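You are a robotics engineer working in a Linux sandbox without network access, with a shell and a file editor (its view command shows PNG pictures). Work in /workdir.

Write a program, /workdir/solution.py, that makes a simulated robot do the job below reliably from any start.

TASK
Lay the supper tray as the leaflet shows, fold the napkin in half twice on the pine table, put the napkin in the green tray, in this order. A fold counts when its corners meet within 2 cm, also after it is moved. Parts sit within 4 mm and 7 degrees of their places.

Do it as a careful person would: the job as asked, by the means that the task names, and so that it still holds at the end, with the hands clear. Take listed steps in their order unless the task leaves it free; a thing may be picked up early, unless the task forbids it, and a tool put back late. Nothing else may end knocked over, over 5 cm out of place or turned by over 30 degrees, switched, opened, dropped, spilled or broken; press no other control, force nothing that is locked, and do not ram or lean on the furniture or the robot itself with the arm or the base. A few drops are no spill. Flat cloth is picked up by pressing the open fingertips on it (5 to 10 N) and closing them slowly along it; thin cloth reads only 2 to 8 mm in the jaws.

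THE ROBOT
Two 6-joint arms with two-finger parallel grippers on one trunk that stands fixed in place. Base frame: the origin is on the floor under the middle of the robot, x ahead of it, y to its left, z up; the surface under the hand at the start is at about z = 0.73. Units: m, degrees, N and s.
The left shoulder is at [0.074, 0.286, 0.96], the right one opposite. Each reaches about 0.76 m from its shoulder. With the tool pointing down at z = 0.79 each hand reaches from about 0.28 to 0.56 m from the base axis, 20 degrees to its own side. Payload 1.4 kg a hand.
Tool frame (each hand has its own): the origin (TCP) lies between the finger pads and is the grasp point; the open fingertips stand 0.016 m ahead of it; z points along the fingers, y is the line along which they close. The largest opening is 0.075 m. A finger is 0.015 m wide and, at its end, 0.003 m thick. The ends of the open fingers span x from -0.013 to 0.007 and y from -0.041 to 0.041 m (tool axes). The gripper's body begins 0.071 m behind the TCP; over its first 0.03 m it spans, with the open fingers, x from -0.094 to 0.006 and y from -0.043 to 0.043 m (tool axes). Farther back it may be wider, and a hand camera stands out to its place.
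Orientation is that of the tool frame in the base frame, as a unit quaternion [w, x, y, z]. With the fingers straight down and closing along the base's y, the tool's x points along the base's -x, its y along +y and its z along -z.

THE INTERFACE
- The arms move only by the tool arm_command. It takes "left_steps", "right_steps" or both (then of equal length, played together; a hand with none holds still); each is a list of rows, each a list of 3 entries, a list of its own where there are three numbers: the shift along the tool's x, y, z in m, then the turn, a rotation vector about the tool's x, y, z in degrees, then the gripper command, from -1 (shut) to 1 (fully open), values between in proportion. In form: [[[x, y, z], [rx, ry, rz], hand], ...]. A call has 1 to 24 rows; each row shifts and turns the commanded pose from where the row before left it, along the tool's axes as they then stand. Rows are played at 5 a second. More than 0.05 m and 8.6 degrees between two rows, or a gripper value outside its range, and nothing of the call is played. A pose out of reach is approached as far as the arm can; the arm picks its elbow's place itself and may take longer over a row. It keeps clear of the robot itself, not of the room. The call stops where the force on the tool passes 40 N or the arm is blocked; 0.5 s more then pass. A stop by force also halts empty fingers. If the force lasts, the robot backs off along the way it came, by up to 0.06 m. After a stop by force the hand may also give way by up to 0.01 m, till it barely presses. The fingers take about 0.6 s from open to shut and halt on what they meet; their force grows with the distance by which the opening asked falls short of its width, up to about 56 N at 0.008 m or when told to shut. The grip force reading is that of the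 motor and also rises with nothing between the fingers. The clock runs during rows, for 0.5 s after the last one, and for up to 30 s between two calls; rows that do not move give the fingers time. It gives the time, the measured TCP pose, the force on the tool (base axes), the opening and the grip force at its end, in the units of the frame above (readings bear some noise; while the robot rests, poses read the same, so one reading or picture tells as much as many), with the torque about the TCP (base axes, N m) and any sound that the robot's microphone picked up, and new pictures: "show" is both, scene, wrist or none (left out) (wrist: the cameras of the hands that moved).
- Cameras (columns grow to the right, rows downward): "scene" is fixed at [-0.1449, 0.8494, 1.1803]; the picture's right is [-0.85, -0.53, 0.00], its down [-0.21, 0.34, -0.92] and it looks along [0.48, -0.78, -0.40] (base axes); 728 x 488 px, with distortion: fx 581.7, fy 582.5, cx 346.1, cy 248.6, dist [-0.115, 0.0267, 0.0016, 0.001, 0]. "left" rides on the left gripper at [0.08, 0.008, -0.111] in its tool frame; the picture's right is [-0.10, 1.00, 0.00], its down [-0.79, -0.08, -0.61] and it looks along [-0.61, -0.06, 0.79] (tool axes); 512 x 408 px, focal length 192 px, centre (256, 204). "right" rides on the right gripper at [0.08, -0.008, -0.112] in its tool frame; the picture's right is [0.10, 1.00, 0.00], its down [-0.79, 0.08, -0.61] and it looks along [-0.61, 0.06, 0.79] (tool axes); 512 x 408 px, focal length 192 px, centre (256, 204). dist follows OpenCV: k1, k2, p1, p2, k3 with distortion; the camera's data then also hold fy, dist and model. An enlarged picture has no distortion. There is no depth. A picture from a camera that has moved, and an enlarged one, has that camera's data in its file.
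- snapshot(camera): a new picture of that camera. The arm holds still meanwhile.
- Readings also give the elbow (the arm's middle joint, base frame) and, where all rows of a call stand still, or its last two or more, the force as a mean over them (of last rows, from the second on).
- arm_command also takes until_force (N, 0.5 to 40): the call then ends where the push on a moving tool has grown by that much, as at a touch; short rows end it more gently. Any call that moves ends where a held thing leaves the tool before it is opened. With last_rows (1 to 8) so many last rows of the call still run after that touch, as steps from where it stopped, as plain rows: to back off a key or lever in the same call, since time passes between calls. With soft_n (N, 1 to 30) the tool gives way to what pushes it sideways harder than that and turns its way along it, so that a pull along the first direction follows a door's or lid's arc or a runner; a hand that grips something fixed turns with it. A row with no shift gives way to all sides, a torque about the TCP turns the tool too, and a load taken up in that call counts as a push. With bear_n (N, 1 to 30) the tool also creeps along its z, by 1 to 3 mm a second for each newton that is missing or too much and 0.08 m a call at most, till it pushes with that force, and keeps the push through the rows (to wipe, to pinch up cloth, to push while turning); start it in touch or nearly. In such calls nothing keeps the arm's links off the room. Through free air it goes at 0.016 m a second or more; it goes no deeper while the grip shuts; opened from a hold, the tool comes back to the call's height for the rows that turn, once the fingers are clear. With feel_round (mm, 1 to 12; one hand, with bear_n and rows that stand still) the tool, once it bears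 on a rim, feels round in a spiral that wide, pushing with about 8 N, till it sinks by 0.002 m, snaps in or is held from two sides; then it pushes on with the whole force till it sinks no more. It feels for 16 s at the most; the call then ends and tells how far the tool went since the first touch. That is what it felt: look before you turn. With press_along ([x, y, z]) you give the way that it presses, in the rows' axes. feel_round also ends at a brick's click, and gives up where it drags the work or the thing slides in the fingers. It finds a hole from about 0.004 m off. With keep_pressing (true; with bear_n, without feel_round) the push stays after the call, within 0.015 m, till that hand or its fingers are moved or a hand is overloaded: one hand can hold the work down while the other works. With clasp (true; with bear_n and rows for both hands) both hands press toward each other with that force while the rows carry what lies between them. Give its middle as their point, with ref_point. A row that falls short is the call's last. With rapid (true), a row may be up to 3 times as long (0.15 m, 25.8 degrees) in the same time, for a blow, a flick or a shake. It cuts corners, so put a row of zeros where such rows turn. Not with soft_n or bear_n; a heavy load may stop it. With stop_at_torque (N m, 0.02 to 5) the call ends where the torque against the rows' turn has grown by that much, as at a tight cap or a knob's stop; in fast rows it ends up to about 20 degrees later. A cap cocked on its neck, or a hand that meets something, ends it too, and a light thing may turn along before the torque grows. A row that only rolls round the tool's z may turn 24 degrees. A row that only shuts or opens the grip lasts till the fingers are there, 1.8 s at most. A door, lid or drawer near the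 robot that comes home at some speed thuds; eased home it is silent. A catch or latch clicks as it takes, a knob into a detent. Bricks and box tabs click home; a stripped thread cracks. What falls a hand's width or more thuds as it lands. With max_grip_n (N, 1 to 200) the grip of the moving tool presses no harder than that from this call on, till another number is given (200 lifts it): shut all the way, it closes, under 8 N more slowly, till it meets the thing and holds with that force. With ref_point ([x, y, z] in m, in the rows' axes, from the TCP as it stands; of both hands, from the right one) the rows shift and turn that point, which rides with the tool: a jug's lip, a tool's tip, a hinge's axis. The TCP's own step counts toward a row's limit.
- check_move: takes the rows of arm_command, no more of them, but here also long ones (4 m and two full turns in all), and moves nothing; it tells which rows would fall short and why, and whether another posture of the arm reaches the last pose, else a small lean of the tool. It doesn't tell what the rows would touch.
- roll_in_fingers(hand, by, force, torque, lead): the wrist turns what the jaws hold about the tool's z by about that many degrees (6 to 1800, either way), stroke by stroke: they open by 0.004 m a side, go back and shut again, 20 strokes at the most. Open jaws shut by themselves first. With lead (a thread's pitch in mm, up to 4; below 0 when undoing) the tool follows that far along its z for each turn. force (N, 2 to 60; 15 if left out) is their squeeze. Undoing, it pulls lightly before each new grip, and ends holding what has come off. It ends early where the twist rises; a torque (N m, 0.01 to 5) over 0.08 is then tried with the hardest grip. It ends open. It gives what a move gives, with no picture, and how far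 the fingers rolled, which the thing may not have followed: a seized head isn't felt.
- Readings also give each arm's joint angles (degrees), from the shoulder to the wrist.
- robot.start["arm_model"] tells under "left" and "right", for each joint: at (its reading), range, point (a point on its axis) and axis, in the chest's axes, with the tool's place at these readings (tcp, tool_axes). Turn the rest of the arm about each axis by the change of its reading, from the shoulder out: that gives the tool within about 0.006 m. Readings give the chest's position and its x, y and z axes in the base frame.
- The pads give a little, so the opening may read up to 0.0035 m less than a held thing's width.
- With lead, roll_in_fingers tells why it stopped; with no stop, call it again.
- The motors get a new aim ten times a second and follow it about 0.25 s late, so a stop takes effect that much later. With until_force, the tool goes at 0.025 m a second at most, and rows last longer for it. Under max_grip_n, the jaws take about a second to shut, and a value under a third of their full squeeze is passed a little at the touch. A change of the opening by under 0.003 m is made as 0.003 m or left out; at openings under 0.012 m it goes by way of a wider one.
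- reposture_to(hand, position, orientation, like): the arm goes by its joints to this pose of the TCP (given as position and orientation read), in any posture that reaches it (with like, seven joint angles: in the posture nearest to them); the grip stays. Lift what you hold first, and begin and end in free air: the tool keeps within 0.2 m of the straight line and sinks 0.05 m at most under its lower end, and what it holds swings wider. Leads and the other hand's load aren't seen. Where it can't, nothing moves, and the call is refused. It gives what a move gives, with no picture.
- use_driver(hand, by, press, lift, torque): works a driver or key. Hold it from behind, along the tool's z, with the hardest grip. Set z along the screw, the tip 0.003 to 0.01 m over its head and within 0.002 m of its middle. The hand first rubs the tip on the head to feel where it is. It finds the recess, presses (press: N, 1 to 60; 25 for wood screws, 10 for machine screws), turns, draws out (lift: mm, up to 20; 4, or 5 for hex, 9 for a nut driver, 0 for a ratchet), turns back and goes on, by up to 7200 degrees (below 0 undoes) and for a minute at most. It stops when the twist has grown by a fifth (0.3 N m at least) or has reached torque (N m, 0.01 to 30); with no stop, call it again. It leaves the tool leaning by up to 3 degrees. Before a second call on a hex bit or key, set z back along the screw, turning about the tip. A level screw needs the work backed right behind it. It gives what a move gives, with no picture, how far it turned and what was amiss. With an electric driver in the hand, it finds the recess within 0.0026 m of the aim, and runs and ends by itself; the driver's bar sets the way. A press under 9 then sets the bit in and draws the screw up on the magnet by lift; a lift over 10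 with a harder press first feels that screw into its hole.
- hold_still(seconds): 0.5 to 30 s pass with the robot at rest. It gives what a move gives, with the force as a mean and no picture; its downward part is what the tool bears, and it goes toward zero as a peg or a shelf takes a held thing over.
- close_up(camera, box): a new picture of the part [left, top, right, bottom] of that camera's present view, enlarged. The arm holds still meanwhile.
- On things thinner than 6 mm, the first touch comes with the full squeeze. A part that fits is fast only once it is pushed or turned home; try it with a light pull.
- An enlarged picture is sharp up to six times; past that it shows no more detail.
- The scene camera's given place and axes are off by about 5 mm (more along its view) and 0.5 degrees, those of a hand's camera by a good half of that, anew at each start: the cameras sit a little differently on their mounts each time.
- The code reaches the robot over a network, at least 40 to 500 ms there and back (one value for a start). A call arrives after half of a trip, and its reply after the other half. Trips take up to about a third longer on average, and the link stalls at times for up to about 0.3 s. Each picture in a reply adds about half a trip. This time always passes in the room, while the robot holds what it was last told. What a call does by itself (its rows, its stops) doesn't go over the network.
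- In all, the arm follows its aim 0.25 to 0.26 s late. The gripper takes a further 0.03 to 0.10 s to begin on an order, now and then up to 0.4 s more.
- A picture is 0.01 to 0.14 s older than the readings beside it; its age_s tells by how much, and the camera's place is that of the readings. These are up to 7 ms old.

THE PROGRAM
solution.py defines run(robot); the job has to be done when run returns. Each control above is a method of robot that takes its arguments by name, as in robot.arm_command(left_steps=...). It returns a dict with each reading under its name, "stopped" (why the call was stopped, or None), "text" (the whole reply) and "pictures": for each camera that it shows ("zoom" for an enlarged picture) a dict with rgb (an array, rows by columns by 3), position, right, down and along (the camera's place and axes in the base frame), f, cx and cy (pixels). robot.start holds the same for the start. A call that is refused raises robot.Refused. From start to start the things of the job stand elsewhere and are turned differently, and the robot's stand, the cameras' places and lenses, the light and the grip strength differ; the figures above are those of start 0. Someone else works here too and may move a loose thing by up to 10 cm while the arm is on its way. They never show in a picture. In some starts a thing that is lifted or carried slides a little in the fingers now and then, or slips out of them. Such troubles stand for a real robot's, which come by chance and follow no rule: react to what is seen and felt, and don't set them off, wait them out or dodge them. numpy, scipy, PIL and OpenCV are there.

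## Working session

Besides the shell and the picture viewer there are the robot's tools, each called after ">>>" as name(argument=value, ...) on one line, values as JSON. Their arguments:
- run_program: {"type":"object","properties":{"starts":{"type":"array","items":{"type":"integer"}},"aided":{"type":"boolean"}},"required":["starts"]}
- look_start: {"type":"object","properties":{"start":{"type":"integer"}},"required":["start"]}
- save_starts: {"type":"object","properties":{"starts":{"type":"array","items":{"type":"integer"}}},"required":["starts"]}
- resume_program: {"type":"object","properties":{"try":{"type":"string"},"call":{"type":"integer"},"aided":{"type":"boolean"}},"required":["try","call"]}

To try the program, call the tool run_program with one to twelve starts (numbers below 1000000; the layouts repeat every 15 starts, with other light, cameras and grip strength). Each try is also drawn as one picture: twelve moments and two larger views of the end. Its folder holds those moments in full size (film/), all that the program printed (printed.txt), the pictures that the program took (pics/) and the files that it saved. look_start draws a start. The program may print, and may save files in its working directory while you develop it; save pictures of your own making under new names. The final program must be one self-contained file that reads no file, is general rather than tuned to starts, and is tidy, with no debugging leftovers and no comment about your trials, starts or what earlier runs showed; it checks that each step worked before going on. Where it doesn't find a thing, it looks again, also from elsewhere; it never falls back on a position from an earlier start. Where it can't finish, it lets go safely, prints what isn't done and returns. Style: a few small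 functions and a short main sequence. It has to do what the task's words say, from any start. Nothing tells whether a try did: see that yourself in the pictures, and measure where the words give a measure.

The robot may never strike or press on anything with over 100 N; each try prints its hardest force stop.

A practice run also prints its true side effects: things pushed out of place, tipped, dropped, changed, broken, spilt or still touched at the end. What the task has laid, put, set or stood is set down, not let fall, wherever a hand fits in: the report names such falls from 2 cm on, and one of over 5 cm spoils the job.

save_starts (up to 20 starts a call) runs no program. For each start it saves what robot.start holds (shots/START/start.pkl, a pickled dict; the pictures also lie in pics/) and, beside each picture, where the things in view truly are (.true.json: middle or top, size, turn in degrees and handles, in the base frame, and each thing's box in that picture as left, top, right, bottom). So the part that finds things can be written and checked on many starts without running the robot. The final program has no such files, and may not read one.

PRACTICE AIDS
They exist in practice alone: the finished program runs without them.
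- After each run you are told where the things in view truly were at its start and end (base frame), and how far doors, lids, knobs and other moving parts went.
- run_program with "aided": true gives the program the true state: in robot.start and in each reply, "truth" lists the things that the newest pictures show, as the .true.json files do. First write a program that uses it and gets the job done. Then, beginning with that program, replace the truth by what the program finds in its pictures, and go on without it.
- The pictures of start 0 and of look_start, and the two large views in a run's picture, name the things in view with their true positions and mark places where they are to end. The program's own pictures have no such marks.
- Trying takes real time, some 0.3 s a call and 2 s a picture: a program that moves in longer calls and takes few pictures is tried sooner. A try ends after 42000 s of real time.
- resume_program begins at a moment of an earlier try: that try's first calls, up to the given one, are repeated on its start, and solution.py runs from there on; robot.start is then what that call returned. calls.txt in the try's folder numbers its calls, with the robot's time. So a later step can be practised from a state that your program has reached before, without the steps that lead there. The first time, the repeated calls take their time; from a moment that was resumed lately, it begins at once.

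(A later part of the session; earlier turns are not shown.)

```bash
cd /workdir; ls; wc -l src/*.py; cat src/h_touch.py src/i_napkin.py
```

```text
dev
pics
runs
shots
solution.py
src
start0
  190 src/a_base.py
  143 src/b_models.py
  291 src/c_seeing.py
   98 src/d_moving.py
  107 src/e_survey.py
  189 src/f_finding.py
  166 src/g_laying.py
  104 src/h_touch.py
  154 src/i_napkin.py
  276 src/j_folding.py
   66 src/k_main.py
 1784 total
# ---------------------------------------------------------------- touching the cloth

STIFFNESS = np.array([80, 80, 80, 11, 10, 10])    # of the joints, in N m for each radian


def tip(arm):
    return apply(arm.tool(), (0, 0, TIP))


def bearing(arm, target, force, torque=0.0):
    """The command under which the fingertips, held up at this pose, press straight down with that force."""
    joints = arm.joints_for(target)[0]
    jacobian = arm.chain.forward(joints + arm.estimate.get(arm.hand)[:6])[1]
    torques = jacobian.T @ np.r_[-force * UP, torque + np.cross(TIP * target[:3, 2], -force * UP)]
    return arm.chain.forward(joints + torques / STIFFNESS)[0]


def stroke(plans, **options):
    """Lead each arm through its rows of (pose, opening, downward force)."""
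    if min(arm.room(target) for arm, plan in plans.items() for target, _, _ in plan) < 0:
        raise Failed("a pose is out of reach")
    for arm, plan in plans.items():
        arm.load = max(arm.load, *(force for _, _, force in plan))
    reply = play({arm: [(bearing(arm, target, force), opening) for target, opening, force in plan]
                  for arm, plan in plans.items()}, **options)
    if reply["stopped"]:
        raise Failed(f"a stroke was stopped: {reply['stopped']}")
    for arm, plan in plans.items():
        arm.load = plan[-1][2]
    return reply


def feel_height(arm, height):
    """Take in that the fingertips rest this high above the table."""
    def residuals(mean):
        return (apply(arm.tool(mean=mean), (0, 0, TIP))[2:] - TABLE - height) / 0.0006
    arm.estimate.update(residuals, [arm.hand, arm.slack], 12)


def ease_of(arm, target, opening):
    """1 where the joints and the hand's body have room to spare at this pose, 0 or less where they have none."""
    hand = hand_points(opening)
    body = apply(target, hand[hand[:, 2] < -0.03])
    gap = min(clearance(arm.estimate, body), box_gaps(arm.estimate, body, BOXES).min(), body[:, 2].min() - TABLE)
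    return min(arm.room(target) / 22, gap / 0.01, 1)


def easiest(arm, choices, opening):
    """Of these choices of fingertip points and tool axes, the first that is reached about as easily as any."""
    merits = []
    for points, axes in choices:
        merits.append(min(ease_of(arm, tips_at(point, axes), opening) for point in points))
        if merits[-1] == 1:
            break
    TRACE("reaching", arm.hand, i := int(np.argmax(np.array(merits) >= 0.75 * max(merits))), round(merits[i], 2))  # DEV
    if max(merits) < 0.1:
        raise Failed("the napkin is out of reach")
    return next(choice for choice, merit in zip(choices, merits) if merit >= 0.75 * max(merits))


def reaching(arm, points, choices, opening):
    """Which of these tool axes suit all the points."""
    return easiest(arm, [(points, axes) for axes in choices], opening)[1]


def hover(targets, opening):
    """Bring the hands above these poses; what each sees from there."""
    roomy = all(arm.room(shifted(target, 0.07 * UP)) > 0 for arm, target in targets.items())
    reply = move({arm: [shifted(target, height * UP) for height in [0.07] * roomy + [HOVER]]
                  for arm, target in targets.items()}, opening=opening, show="wrist")
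    return {arm: look(arm, reply) for arm in targets}


def press(targets, force):
    """Set the fingertips down at these poses and let them bear on the table."""
    move({arm: [shifted(target, 0.022 * UP)] for arm, target in targets.items()}, step=0.02, max_grip_n=200)
    stages = list(zip((0.012, 0.005, 0, 0, 0, 0), np.array([0, 0, 0, 1, 2, 3]) * force / 3))
    stroke({arm: [(shifted(target, height * UP), arm.asked, load) for height, load in stages]
            for arm, target in targets.items()})
    TRACE("drift", "press", targets)  # DEV


def ease_off(targets, *heights):
    """Take the load off the fingertips, which press at these poses, and raise them."""
    TRACE("drift", "ease", targets)  # DEV
    stroke({arm: [(target, arm.asked, arm.load / 2)]
            + [(shifted(target, height * UP), arm.asked, 0) for height in (0, *heights)]
            for arm, target in targets.items()})


def shut(arms, height, **options):
    """Shut the jaws on the gathered cloth, with the fingertips clear of the table so that they draw no more in."""
    if max(abs(tip(arm)[2] - TABLE - height) for arm in arms) > 0.0015:
        steer({arm: shifted(arm.tool(), (TABLE + height - tip(arm)[2]) * UP) for arm in arms})
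    reply = grip(arms, 0.0, 3, **options)
    TRACE("HELD", [round(a.opening * 1e3, 1) for a in arms], [float(round((tip(a)[2] - TABLE) * 1e3, 1)) for a in arms])  # DEV
    return reply


def check_held(arms):
    if min(arm.opening for arm in arms) < 0.0004:
        raise Failed("the napkin is not in the fingers")


# ---------------------------------------------------------------- spreading the napkin

# The napkin's corners in its own frame: far left, near left, near right, far right.
SQUARE = np.pad(rectangle(1, 1), ((0, 0), (0, 1)))


def cloth_points(masks, frame):
    """The points that the napkin covers, in a frame that lies on it or near it."""
    blue = ndimage.binary_opening(masks["cloth"])
    patches = ndimage.label(ndimage.binary_dilation(blue, iterations=5))[0]
    nearness = np.exp(-np.sum((GRID[blue] - frame[:2, 3]) ** 2, axis=1) / 0.25 ** 2) * (masks["blue"][blue] + 0.25)
    if nearness.sum() < 100:
        raise Failed("the napkin is not in sight")
    weights = np.bincount(patches[blue], nearness)
    blue &= (weights > 0.3 * weights.max())[patches]
    striped = ndimage.binary_dilation(blue, np.ones((1, 9))) & (masks["cloth"] | masks["white"])
    return (GRID[striped] - frame[:2, 3]) @ frame[:2, :2]


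def expect_napkin(arms, near):
    arms[0].estimate.reset("napkin", near, [0.1] * 3)


def find_napkin(arms):
    """The napkin's corners, and which of them lie clear of other things."""
    estimate, masks, corners = arms[0].estimate, overview(arms), []
    near = flat_pose(*estimate.get("napkin")[:2])
    near = near @ flat_pose(0, 0, 0, (cv2.minAreaRect(np.float32(cloth_points(masks, near)))[2] + 45) % 90 - 45)
    points = np.pad(cloth_points(masks, near), ((0, 0), (0, 1)))
    for way in SQUARE:
        around = points[np.linalg.norm(points - points[np.argmax(points @ way)], axis=1) < 0.025]
        corners.append(way * ((way * around).max(axis=0) + 0.0015))    # blur rounds the corner off
    corners = apply(near, corners)
    clear = box_gaps(estimate, corners + 0.01 * UP, ["green tray", "stand"]) > 0.003
    TRACE("corners", corners, clear)  # DEV
    return corners, clear


def frame_of(corners, model, weights=(1, 1, 1, 1)):
    """The level frame in which the model's corners come nearest to these."""
    middles = [np.average(points, axis=0, weights=weights) for points in (corners, model)]
    seen, own = ((points - middle) @ (1, 1j, 0) for points, middle in zip((corners, model), middles))
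    return flat_pose(*middles[0], np.angle(np.sum(weights * seen * own.conj()), deg=True)) @ pose(-middles[1])


def free_place(estimate, half, gaps, wish, strain):
    """The frame near the wish where a rectangle keeps these gaps with least strain; how much it beats the wish."""
    def cost(middles, yaw):
        total = 0.002 * np.sum((middles - wish[:2, 3]) ** 2, axis=1) + strain(middles, yaw)
        for name in gaps.keys() & estimate.slots.keys():
            other = estimate.where(name)
            axes = np.c_[flat_pose(0, 0, 0, yaw)[:2, :2], other[:2, :2]]
            apart = np.abs((middles - other[:2, 3]) @ axes) - np.abs(axes.T @ axes) @ np.r_[half, BOXES[name].half]
            total += np.maximum(gaps[name] - apart.max(axis=1), 0) ** 2 + 9 * np.minimum(apart.max(axis=1), 0) ** 2
        return np.sqrt(total.min()), *middles[total.argmin()], yaw

    nearby = GRID[np.abs(GRID - wish[:2, 3]).max(axis=2) < 0.15]
    least, x, y, yaw = min(cost(nearby, yaw) for yaw in range(-20, 26))
    return flat_pose(x, y, TABLE, yaw), cost(wish[None, :2, 3], yaw_of(wish[:3, 0]))[0] - least


def pull(ways):
    """Press each hand's fingertips on the cloth and draw it along one of that hand's ways, from begin to end."""
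    starts, shifts, force = {}, {}, 5
    for arm, own in ways.items():
        choices = [([begin, end, begin + HOVER * UP, end + HOVER * UP],
                    pointing(yaw_of(end - arm.chain.points[0]) + arm.side * aside, tilt))
                   for begin, end in own for aside in (0, 30) for tilt in (15, 5, 25, 35, 45)]
        (begin, end, *_), axes = easiest(arm, choices, 0.014)
        # The soft joints trail by some millimetres.
        starts[arm], shifts[arm] = tips_at(begin + CLOTH * UP, axes), end - begin + 0.007 * unit(end - begin)
    shares = np.linspace(0, 1, 3 + int(max(map(np.linalg.norm, shifts.values())) / 0.008))[1:]
    hover(starts, 0.014)
    press(starts, force)
    # Going ahead before going aside clears the tray's corner.
    stroke({arm: [(shifted(starts[arm], shift * share ** np.array([0.8, 1.5, 1])), arm.asked, force)
                  for share in shares] for arm, shift in shifts.items()})
    ease_off({arm: shifted(starts[arm], shift) for arm, shift in shifts.items()}, 0.008, 0.025, HOVER)


def stretch(arms, corners, place, pair):
    """Draw a left and a right corner of the napkin to where they belong when it lies flat in this place."""
    ways = {}
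    for arm, i in zip(arms, pair):
        shift = apply(place, SQUARE[i] * NAPKIN / 2) - corners[i]
        spots = [corners[i] - place[:3, :3] @ (SQUARE[i] * (inset, 0.028, 0)) for inset in (0.028, 0.05, 0.075, 0.11)]
        ways[arm] = [(spot, spot + share * shift) for share in (1, 0.6) for spot in spots]
    pull(ways)


def slide(arms, frame, place):
    """Draw the flat napkin from one place to the other."""
    ahead = (place - frame)[0, 3] > -0.005
    pull({arm: [(apply(frame, (x, y, 0)), apply(place, (x, y, 0)))
                for x in ((0.06, 0.09, 0.03, 0) if ahead else (-0.04, 0)) for y in sides]
          for arm, sides in zip(arms, ((0.09, 0.06), (-0.13,)))})


def free_corner(arm, corner):
    """Free a corner that is caught in the green tray's wall: pinch it, and lever the fingers against the rim."""
    foot, force = pose(corner, arm.estimate.where("green tray")[:3, :3]), 10

    def beside_wall(opening, lean=0.0):
        return foot @ finger_at(np.array([0.012, -0.016, CLOTH]), leaned(pointing(0, 10), -LEFT, lean), LEFT, opening)

    hover({arm: beside_wall(0.05)}, 0.05)
    press({arm: beside_wall(0.05)}, force)
    stroke({arm: [(beside_wall(opening), opening, force) for opening in np.linspace(0.05, 0.018, 8)[1:]]})
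    grip([arm], 0.0)
    TRACE("tips", arm)  # DEV
    for torque in (0.5, 0.7, 0.7, 0.7, 0.8, 1, 1.3, 1.6, 1.6):
        lean = -np.degrees(np.arcsin(arm.tool()[:3, 2] @ foot[:3, 1]))
        TRACE("NOTE lever", torque, round(lean, 1), arm.opening, np.round(apply(np.linalg.inv(foot), tip(arm)) * 1e3))  # DEV
        levering = bearing(arm, beside_wall(0, lean + 3), force, -torque * foot[:3, 0])
        if lean > 34 or play({arm: [(levering, 0.0)] * 2}, rapid=True)["stopped"]:
            break
        TRACE("caught")  # DEV
    arm.load = 0.0
    move({arm: [shifted(arm.tool(), (0, -0.006, 0.008))]})
    grip([arm], 0.016)
    move({arm: [shifted(beside_wall(0.07), HOVER * UP)]})
    TRACE("tips", arm)  # DEV
    TRACE("caught")  # DEV


def spread_napkin(arms, rucked=False):
    """Draw the napkin flat and clear of the other things; its frame."""
    def strain(middles, yaw):
        return (0.0009 * yaw) ** 2 + 0.2 * np.maximum(middles[:, 0] - 0.56, 0) ** 2

    estimate, model, corners = arms[0].estimate, SQUARE * NAPKIN / 2, np.zeros((4, 3))
    gaps = {"green tray": 0.018, "tray": 0.002, "stand": 0.014, "leaflet": 0.012}
    for pulls in range(8):
        before, (corners, clear) = corners, find_napkin(arms)
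        frame = frame_of(corners, model, clear + 0.05)
        place, gain = free_place(estimate, model[0, :2], gaps, frame, strain)
        touching = box_gaps(estimate, corners, ["green tray"]) < 0.003
        caught = touching & (np.linalg.norm(corners - before, axis=1) < 0.006)
        slack, *pair = max((clear[i] * clear[j] * (np.linalg.norm(model[i] - model[j])
                                                   - np.linalg.norm(corners[i] - corners[j])), i, j)
                           for i, j in itertools.product((0, 1), (2, 3)))
        TRACE("NOTE spread", np.round(difference(frame, place)[[0, 1, 5]] * [1e3, 1e3, 57.3]), "gain", round(gain * 1e3), "slack", round(slack * 1e3), pair, "caught" * int(caught.any()))  # DEV
        if caught.any():
            free_corner(arms[0], corners[caught][0])
            corners = np.zeros((4, 3))    # only the next pull tells whether it is free
        elif slack > 0.013 + 0.002 * pulls or (rucked and not pulls):
            stretch(arms, corners, place, pair)
        elif gain > 0.01 + 0.001 * pulls or touching.any():
            slide(arms, frame, place)
        else:
            return frame
    raise Failed("the napkin does not come to lie flat and free")
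```

```bash
cd /workdir; cat src/j_folding.py src/k_main.py
```

```text
# ---------------------------------------------------------------- folding the napkin

def extent(values):
    if len(values) < 10:
        raise Failed("the napkin's edge is not in sight")
    return np.quantile(values, (0.002, 0.998))


def ends_of(view, frame, height=0.0):
    """Where the napkin begins and ends along this frame's y axis."""
    x, y = cloth_points(from_above(view, TABLE + height), frame).T
    TRACE("NOTE ends", np.round(extent(y[np.abs(x) < 0.02]) * 1e3))  # DEV
    return extent(y[np.abs(x) < 0.02])


def side_of(view, frame):
    """Of the napkin's side at this frame's origin: where it begins and ends along x, and where it lies along y."""
    x, y = cloth_points(from_above(view), frame).T
    outward = y * view.arm.side
    near, far = extent(x[(outward < -0.02) & (outward > -0.06)])
    TRACE("side", view.arm.hand, round(near * 1e3), round(far * 1e3))  # DEV
    return near, far, view.arm.side * extent(outward[np.abs(x) < 0.03])[1]


def pinch_fold_line(arms, frame):
    """Pinch up a ridge across the napkin's middle, one hand at each side; the hands' axes."""
    wide, narrow, force, inset, ridge = 0.053, 0.022, 9, 0.016, 0.021
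    sides = {arm: frame @ pose((0, arm.side * NAPKIN / 2, 0)) for arm in arms}
    spots = {arm: apply(side, (0, -arm.side * inset, CLOTH)) for arm, side in sides.items()}
    axes = {arm: reaching(arm, [spot, spot + HOVER * UP],
                          [frame[:3, :3] @ pointing(-arm.side * yaw, tilt)
                           for yaw in (90, 82, 74) for tilt in range(5, 36, 5)], wide) for arm, spot in spots.items()}
    targets, rucked = {}, {}
    for arm, view in hover({arm: tips_at(spots[arm], axes[arm]) for arm in arms}, wide).items():
        near, far, edge = side_of(view, sides[arm])
        if abs(edge) > 0.025 or abs(near + far) > 0.06:
            spread_napkin(arms, True)
            raise Failed("the napkin's side is not where it was seen")
        targets[arm] = tips_at(apply(sides[arm], ((near + far) / 2 + 0.0015, edge - arm.side * inset, CLOTH)), axes[arm])
        if not -0.012 < far - near - NAPKIN < 0.016:
            rucked[arm] = targets[arm]
    if rucked:
        smooth(rucked)
        spread_napkin(arms, True)
        raise Failed("the napkin does not lie flat under the hands")
    press(targets, force)
    for arm in arms:
        feel_height(arm, CLOTH)
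    rub(targets, narrow)
    TRACE("napkin", "gathered")  # DEV
    ease_off(targets, 0.005, 0.011)
    reply = shut(arms, 0.009, show="wrist")
    TRACE("napkin", "pinched")  # DEV
    beyond = [side_of(look(arm, reply), pose(tip(arm) + arm.side * inset * frame[:3, 1], frame[:3, :3]))[1]
              for arm in arms]
    if np.abs(NAPKIN / 2 - ridge - np.array(beyond)).max() > 0.008 or not all(0.0004 < a.opening < 0.004 for a in arms):
        smooth(targets)
        raise Failed("the fingers do not hold the napkin's middle line")
    return {arm: frame[:3, :3].T @ axes[arm] for arm in arms}


def rub(targets, opening):
    """Slowly close or open the fingers while they press at these poses."""
    stroke({arm: [(target, width, arm.load) for width in np.linspace(arm.asked, opening, 7)[1:]]
            for arm, target in targets.items()})


def smooth(targets):
    """Draw a ridge flat by opening the fingers while they press on either side of it."""
    grip(list(targets), 0.032)
    press(targets, 9)
    rub(targets, WIDE)
    TRACE("napkin", "smoothed")  # DEV
    ease_off(targets, 0.01, 0.03, HOVER)


def place_for_strip(arm):
    """Where the napkin is to lie after its first fold: beyond the tray, its left end in easy reach of this arm."""
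    def strain(middles, yaw):
        wrist = middles + (apply(flat_pose(0, 0, 0, yaw), (-0.085, 0.14, 0)) - arm.chain.points[0])[:2]
        too_far = np.maximum(np.linalg.norm(wrist, axis=1) - 0.455, 0)
        return (0.0004 * yaw) ** 2 + 0.015 * (middles[:, 1] - wish[1, 3]) ** 2 + 0.013 * too_far ** 2

    gaps = {"green tray": 0.05, "tray": 0.022, "stand": 0.025, "leaflet": 0.005}
    wish = flat_pose(arm.estimate.get("tray")[0] + 0.22, -0.125)
    return free_place(arm.estimate, (0.1, NAPKIN / 2), gaps, wish, strain)[0]


def fold_across(arms):
    """The first fold: lift the napkin by its middle line and lay it down with both halves trailing."""
    estimate, frame, place = arms[0].estimate, spread_napkin(arms), place_for_strip(arms[1])
    TRACE("NOTE strip", np.round(place[:2, 3] - [estimate.get("tray")[0], 0], 3), round(yaw_of(place[:3, 0])))  # DEV
    axes = pinch_fold_line(arms, frame)
    half = np.linalg.norm(tip(arms[0]) - tip(arms[1])) / 2 + 0.001
    hem = apply(place, np.linspace((0.1, -half, 0.005), (0.1, half, 0.005), 9))
    run = np.clip(min(box_gaps(estimate, hem + 0.05 * UP, ["leaflet"]).min() - 0.045,
                      0.66 - np.linalg.norm((hem[0] - arms[1].chain.points[0])[:2])), 0, 0.04)
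    TRACE("NOTE strip", "run", round(run * 1e3))  # DEV

    def station(arm, base, x, height, lean):
        point = apply(base, (x, arm.side * half, height))
        leans = sorted(range(0, 61, 5), key=lambda other: abs(other - lean))
        return tips_at(point, reaching(arm, [point], [base[:3, :3] @ leaned(axes[arm], AHEAD, a) for a in leans], 0))

    move({arm: [shifted(arm.tool(), 0.04 * UP), station(arm, frame, 0, 0.175, 10),
                station(arm, place, 0.1 + run, 0.17, 40)] for arm in arms}, step=0.02)
    check_held(arms)
    # On this arc the cloth stays taut, so its hems trail and can't buckle under.
    way = [(0.095 + run, 0.15, 40), (0.0, 0.128, 40), (-0.052, 0.085, 35), (-0.078, 0.035, 25), (-0.09, 0.012, 25)]
    move({arm: [station(arm, place, *stop) for stop in way] for arm in arms}, step=0.02)
    check_held(arms)
    move({arm: [shifted(arm.tool(), (-0.002, 0, 0.004))] for arm in arms}, opening=0.016)
    move({arm: [shifted(arm.tool(), by) for by in ((-0.006, 0, 0.025), (0, 0, 0.075))] for arm in arms}, step=0.015)
    expect_napkin(arms, place[:3, 3])


def scoop_end(arm, end):
    """Gather both layers at this frame's origin: one finger holds them down, the other sweeps in from the table."""
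    wide, narrow, force, depth = 0.052, 0.022, 6, 0.044
    axes = reaching(arm, [apply(end, (0, -0.02, height)) for height in (0, HOVER)],
                    [end[:3, :3] @ pointing(0, tilt) for tilt in range(20, 36, 2)], wide)

    def sweep(opening):
        rolled = leaned(axes, -end[:3, 1], np.degrees(step / opening))
        return finger_at(apply(end, (0, -depth, 2 * CLOTH)), rolled, -end[:3, 1], opening)

    # A thin hold means that the cloth slid away under the inner finger, so that finger is then set lower.
    for step, thinnest in ((0.002, 0.00205), (0.001, 0.0018), (0.0014, 0.0014)):
        end = end @ pose(ends_of(hover({arm: sweep(wide)}, wide)[arm], end)[1] * LEFT)
        press({arm: sweep(wide)}, force)
        feel_height(arm, CLOTH)
        TRACE("tips", arm)  # DEV
        stroke({arm: [(sweep(opening), opening, force) for opening in np.linspace(wide, narrow, 8)[1:]]})
        ease_off({arm: advanced(arm.tool(), 0.3 * difference(arm.tool(), sweep(narrow)))}, 0.004, 0.008)
        TRACE("tips", arm)  # DEV
        shut([arm], 0.007)
        TRACE("tips", arm)  # DEV
        TRACE("picture0", arm)  # DEV
        TRACE("napkin", "scooped")  # DEV
        if thinnest < arm.opening < 0.004:
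            return axes
        grip([arm], narrow, 2)
        move({arm: [shifted(arm.tool(), HOVER * UP)]}, step=0.012)
    raise Failed("the fingers do not hold the two layers neatly")


def find_folded(arms, shares, within):
    """The frame of the napkin, which should be folded to these shares of its depth and width."""
    corners, model = find_napkin(arms)[0], SQUARE * (*shares, 0) * NAPKIN / 2
    frame = frame_of(corners, model)
    if np.linalg.norm(corners - apply(frame, model), axis=1).max() > within:
        raise Failed("the napkin's corners do not meet")
    return frame


def fold_along(arms):
    """The second fold: roll the strip's left end over to its right end, low above the cloth, and stroke it out."""
    left, right = arms
    strip = find_folded(arms, (0.48, 1), 0.02)
    TRACE("napkin", "FOLD1")  # DEV
    move({left: [lookout(0.3, 0.2, 1.02, -10, 15)]})
    axes = scoop_end(right, strip @ pose((0, NAPKIN / 2, 0)))
    end = strip @ pose((0.007, -NAPKIN / 2, 0))
    last = reaching(right, [apply(end, (0, y, 0.01)) for y in (-0.02, 0.04)],
                    [end[:3, :3] @ pointing(0, tilt) for tilt in (20, 25, 30, 15)], 0.016)

    def station(y, height):
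        point, share = apply(end, (0, y, height)), np.interp(y, (0.12, 0.25), (1, 0))
        return tips_at(point, reaching(right, [point], [turn(share * turn_of(last @ axes.T)) @ axes], 0))

    way = [(0.277, 0.032), (0.242, 0.045), (0.12, 0.045), (0.08, 0.045)]
    for stops in (way, way[-1:], way[-1:]):
        reply = move({right: [station(*stop) for stop in stops]}, step=0.012, show="wrist")
        check_held([right])
        slid = ends_of(look(right, reply), end)[0]
        end = end @ pose(slid * LEFT)
        if slid > -0.012:
            break
    move({right: [station(0.0455, 0.045), station(0.0335, 0.018)]}, step=0.012)
    TRACE("napkin", "down")  # DEV
    move({right: [station(0.0315, 0.013)]}, step=0.006, opening=0.016)
    move({right: [station(-0.0225, 0.011), station(-0.0225, 0.05), station(0.02, 0.10)]}, step=0.012)
    TRACE("scene", apply(end, (0, 0.08, 0)), 0.14)  # DEV
    expect_napkin(arms, apply(end, (0, NAPKIN / 4, 0)))


def crease(arm, edge):
    """Press the fold at this frame's origin flat, so that it can't roll when it is gripped."""
    def target(x):
        point = apply(edge, (x, -0.02, 4 * CLOTH))
        choices = [edge[:3, :3] @ pointing(0, tilt) for tilt in (10, 15, 20, 25, 30, 35, 5)]
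        return {arm: tips_at(point, reaching(arm, [point, point + HOVER * UP], choices, 0.014))}

    edge = edge @ pose(ends_of(hover(target(0), 0.014)[arm], edge, 0.008)[1] * LEFT)
    for x in (0.04, -0.04, 0):
        move({arm: [shifted(target(x)[arm], 0.04 * UP)]})
        press(target(x), 8)
        TRACE("tips", arm)  # DEV
        ease_off(target(x), 0.01, 0.025, 0.04)
    TRACE("tips", arm)  # DEV


def take_by_fold(arm, edge):
    """Slide one finger under the fold at this frame's origin and shut the other on it; the hand's tilt."""
    wide, lift, outward = 0.04, 0.027, edge[:3, 1]
    axes = reaching(arm, [apply(edge, (0, y, z)) for y, z in ((-0.03, 0.02), (0, 0.02), (0, 0.02 + HOVER))],
                    [edge[:3, :3] @ leaned(pointing(0, tilt), -LEFT, lean)
                     for lean in (58, 52, 45) for tilt in range(5, 41, 5)], wide)

    def below(y, height=0.002, opening=wide, flatter=0):
        return finger_at(apply(edge, (0, y, height)), leaned(axes, -outward, flatter), outward, opening)

    more = next((more for more in (8, 4) if ease_of(arm, below(-0.008, lift, 0, more), 0) > 0.7), 0)
    TRACE("NOTE more", more)  # DEV
    for depth in (0.019, 0.029, 0.036):    # a fold that has no overhang gets one when its foot is pushed in
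        fold = ends_of(hover({arm: below(0.012)}, wide)[arm], edge, 0.008)[1]
        if abs(fold) > 0.03:
            raise Failed("the fold is not where it was seen")
        press({arm: below(fold + 0.01)}, 2.5)
        felt = (arm.tool() - below(0))[2, 3]
        stroke({arm: [(below(fold + y, felt + 0.002), wide, 0.3) for y in np.linspace(0.01, -depth - 0.003, 6)]})
        TRACE("drift", "under", {arm: below(fold - depth, felt + 0.002)})  # DEV
        TRACE("tips", arm)  # DEV
        # The better the jaws are in line with the cloth, the less they roll its outer layer round the fold.
        rows = [(0.008, wide, more / 2)] + [(lift - 0.3 * width, width, more) for width in np.linspace(wide, 0, 7)]
        stroke({arm: [(below(fold - depth, felt + height, width, flatter), width, 0) for height, width, flatter in rows]})
        TRACE("tips", arm)  # DEV
        TRACE("HELD", round(arm.opening * 1e3, 1))  # DEV
        TRACE("napkin", "held")  # DEV
        if holding(arm):
            return np.degrees(np.arcsin(edge[:3, 0] @ axes[:, 2]))
    raise Failed("the fingers do not get hold of the fold")


def draw_into_tray(arm, tilt):
    """Draw the napkin over the green tray's rim, its open end trailing, and lay it down inside."""
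    green = arm.estimate.where("green tray")

    def station(y, height, lean):
        for ahead, back, raised in itertools.product((0, 0.01, 0.025), range(0, 41, 8), (0, 12, 24)):
            axes = green[:3, :3] @ leaned(pointing(0, tilt - back), -LEFT, lean - raised)
            target = tips_at(apply(green, (ahead, y, height)), axes)
            if ease_of(arm, target, 0.016) > 0.6 and allowed(arm, [shifted(target, -0.005 * AHEAD)], arm.asked):
                TRACE("station", ahead, back, raised)  # DEV
                return target
        raise Failed("the green tray is out of reach")

    move({arm: [shifted(arm.tool(), (0, 0.02, 0.03))]}, step=0.012)
    for stop in [(-0.17, 0.075, 42), (-0.07, 0.065, 42), (0, 0.055, 42), (0.066, 0.04, 30), (0.07, 0.025, 25)]:
        move({arm: [station(*stop)]}, step=0.016)
        check_held([arm])
    TRACE("scene", tip(arm) - (0, 0.06, 0.02), 0.17)  # DEV
    TRACE("napkin", "carried")  # DEV
    grip([arm], 0.016, 2)
    for stop in [(0.1, 0.07, 25), (0.08, 0.13, 12)]:
        move({arm: [station(*stop)]}, step=0.02)


def put_away(arms):
    """Crease the napkin's last fold, take it there and put it in the green tray."""
    left, right = arms
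    edge = find_folded(arms, (0.48, 0.51), 0.027) @ pose(NAPKIN / 4 * LEFT)
    TRACE("napkin", "FOLD2")  # DEV
    crease(right, edge)
    TRACE("napkin", "creased")  # DEV
    move({right: [shifted(right.tool(), (-0.035, 0, 0.065)), lookout(0.33, -0.33, 0.95, 20, 5)]})
    TRACE("scene", edge[:3, 3], 0.12)  # DEV
    draw_into_tray(left, take_by_fold(left, edge))
    inside = np.abs(cloth_points(overview(arms), left.estimate.where("green tray"))).max(axis=1) < GREEN_HALF + 0.01
    TRACE("NOTE inside", round(inside.mean(), 3), len(inside))  # DEV
    TRACE("scene", left.estimate.get("green tray")[:3], 0.14)  # DEV
    TRACE("napkin", "TRAY")  # DEV
    if inside.mean() < 0.95:
        raise Failed("the napkin is not inside the green tray")


# ---------------------------------------------------------------- the job

def leave_cloth(arms):
    """Open the fingers and raise the hands that are near the table."""
    rows = {}
    for arm in arms:
        if tip(arm)[2] < CLEAR:
            arm.load, eased = 0.0, advanced(arm.aim, difference(arm.aim, arm.reading) / 2)
            rows[arm] = [(eased, arm.asked)] + [(shifted(arm.reading, height * UP), max(arm.asked, 0.02))
                                                for height in (0.003, 0.006, 0.02, 0.04, 0.06)]
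    if rows:
        play(rows)


def attempt(step, arms):
    """Do a step with the napkin, and try again if it fails."""
    for tries_left in reversed(range(6)):
        try:
            return step(arms)
        except Failed as trouble:
            leave_cloth(arms)
            if not tries_left:
                raise
            print(f"Trying again: {trouble}")


def lay_tray(arms):
    left, right = arms
    move({left: [lookout(0.33, 0.4, 0.93, 0)]})
    search(right, list(VESSELS))
    for name in VESSELS:
        lay(right, name, seen=True)
    travel(right, shifted(right.tool(), HOVER * UP), WIDE)
    expect_napkin(arms, sum(left.estimate.get(name)[:3] for name in TRAYS) / 2 + 0.12 * AHEAD)
    attempt(spread_napkin, arms)    # it may cover a chopstick
    move({left: [shifted(left.tool(), 0.05 * LEFT), lookout(0.33, 0.4, 0.93, 0)]})
    for name in STICKS:
        lay(right, name)
    for tries in range(6):
        square_sticks(right)
        wrong = misplaced(right, min(0.0034 + 0.0002 * tries, 0.004))
        TRACE("final", right)  # DEV
        if not wrong:
            return
        for name in wrong:
            if tries % 3 == 2 or not in_place(right.estimate, name, 0.0034, across=0.5):
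                lay(right, name, seen=True)
    raise Failed(f"the {wrong[0]} is not in its place")


def run(robot):
    estimate = Estimate()
    arms = [Arm(robot, hand, estimate) for hand in HANDS]
    TRACE("arms", arms)  # DEV
    undone = ["laying the tray", "the first fold", "the second fold", "putting the napkin in the green tray"]
    try:
        survey(arms)
        lay_tray(arms)
        for step in (fold_across, fold_along, put_away):
            undone.pop(0)
            attempt(step, arms)
    except (Failed, robot.Refused) as trouble:
        print(f"Not done: {', '.join(undone)} ({trouble})")
        for arm in arms:
            with contextlib.suppress(robot.Refused):
                let_go(arm)
```

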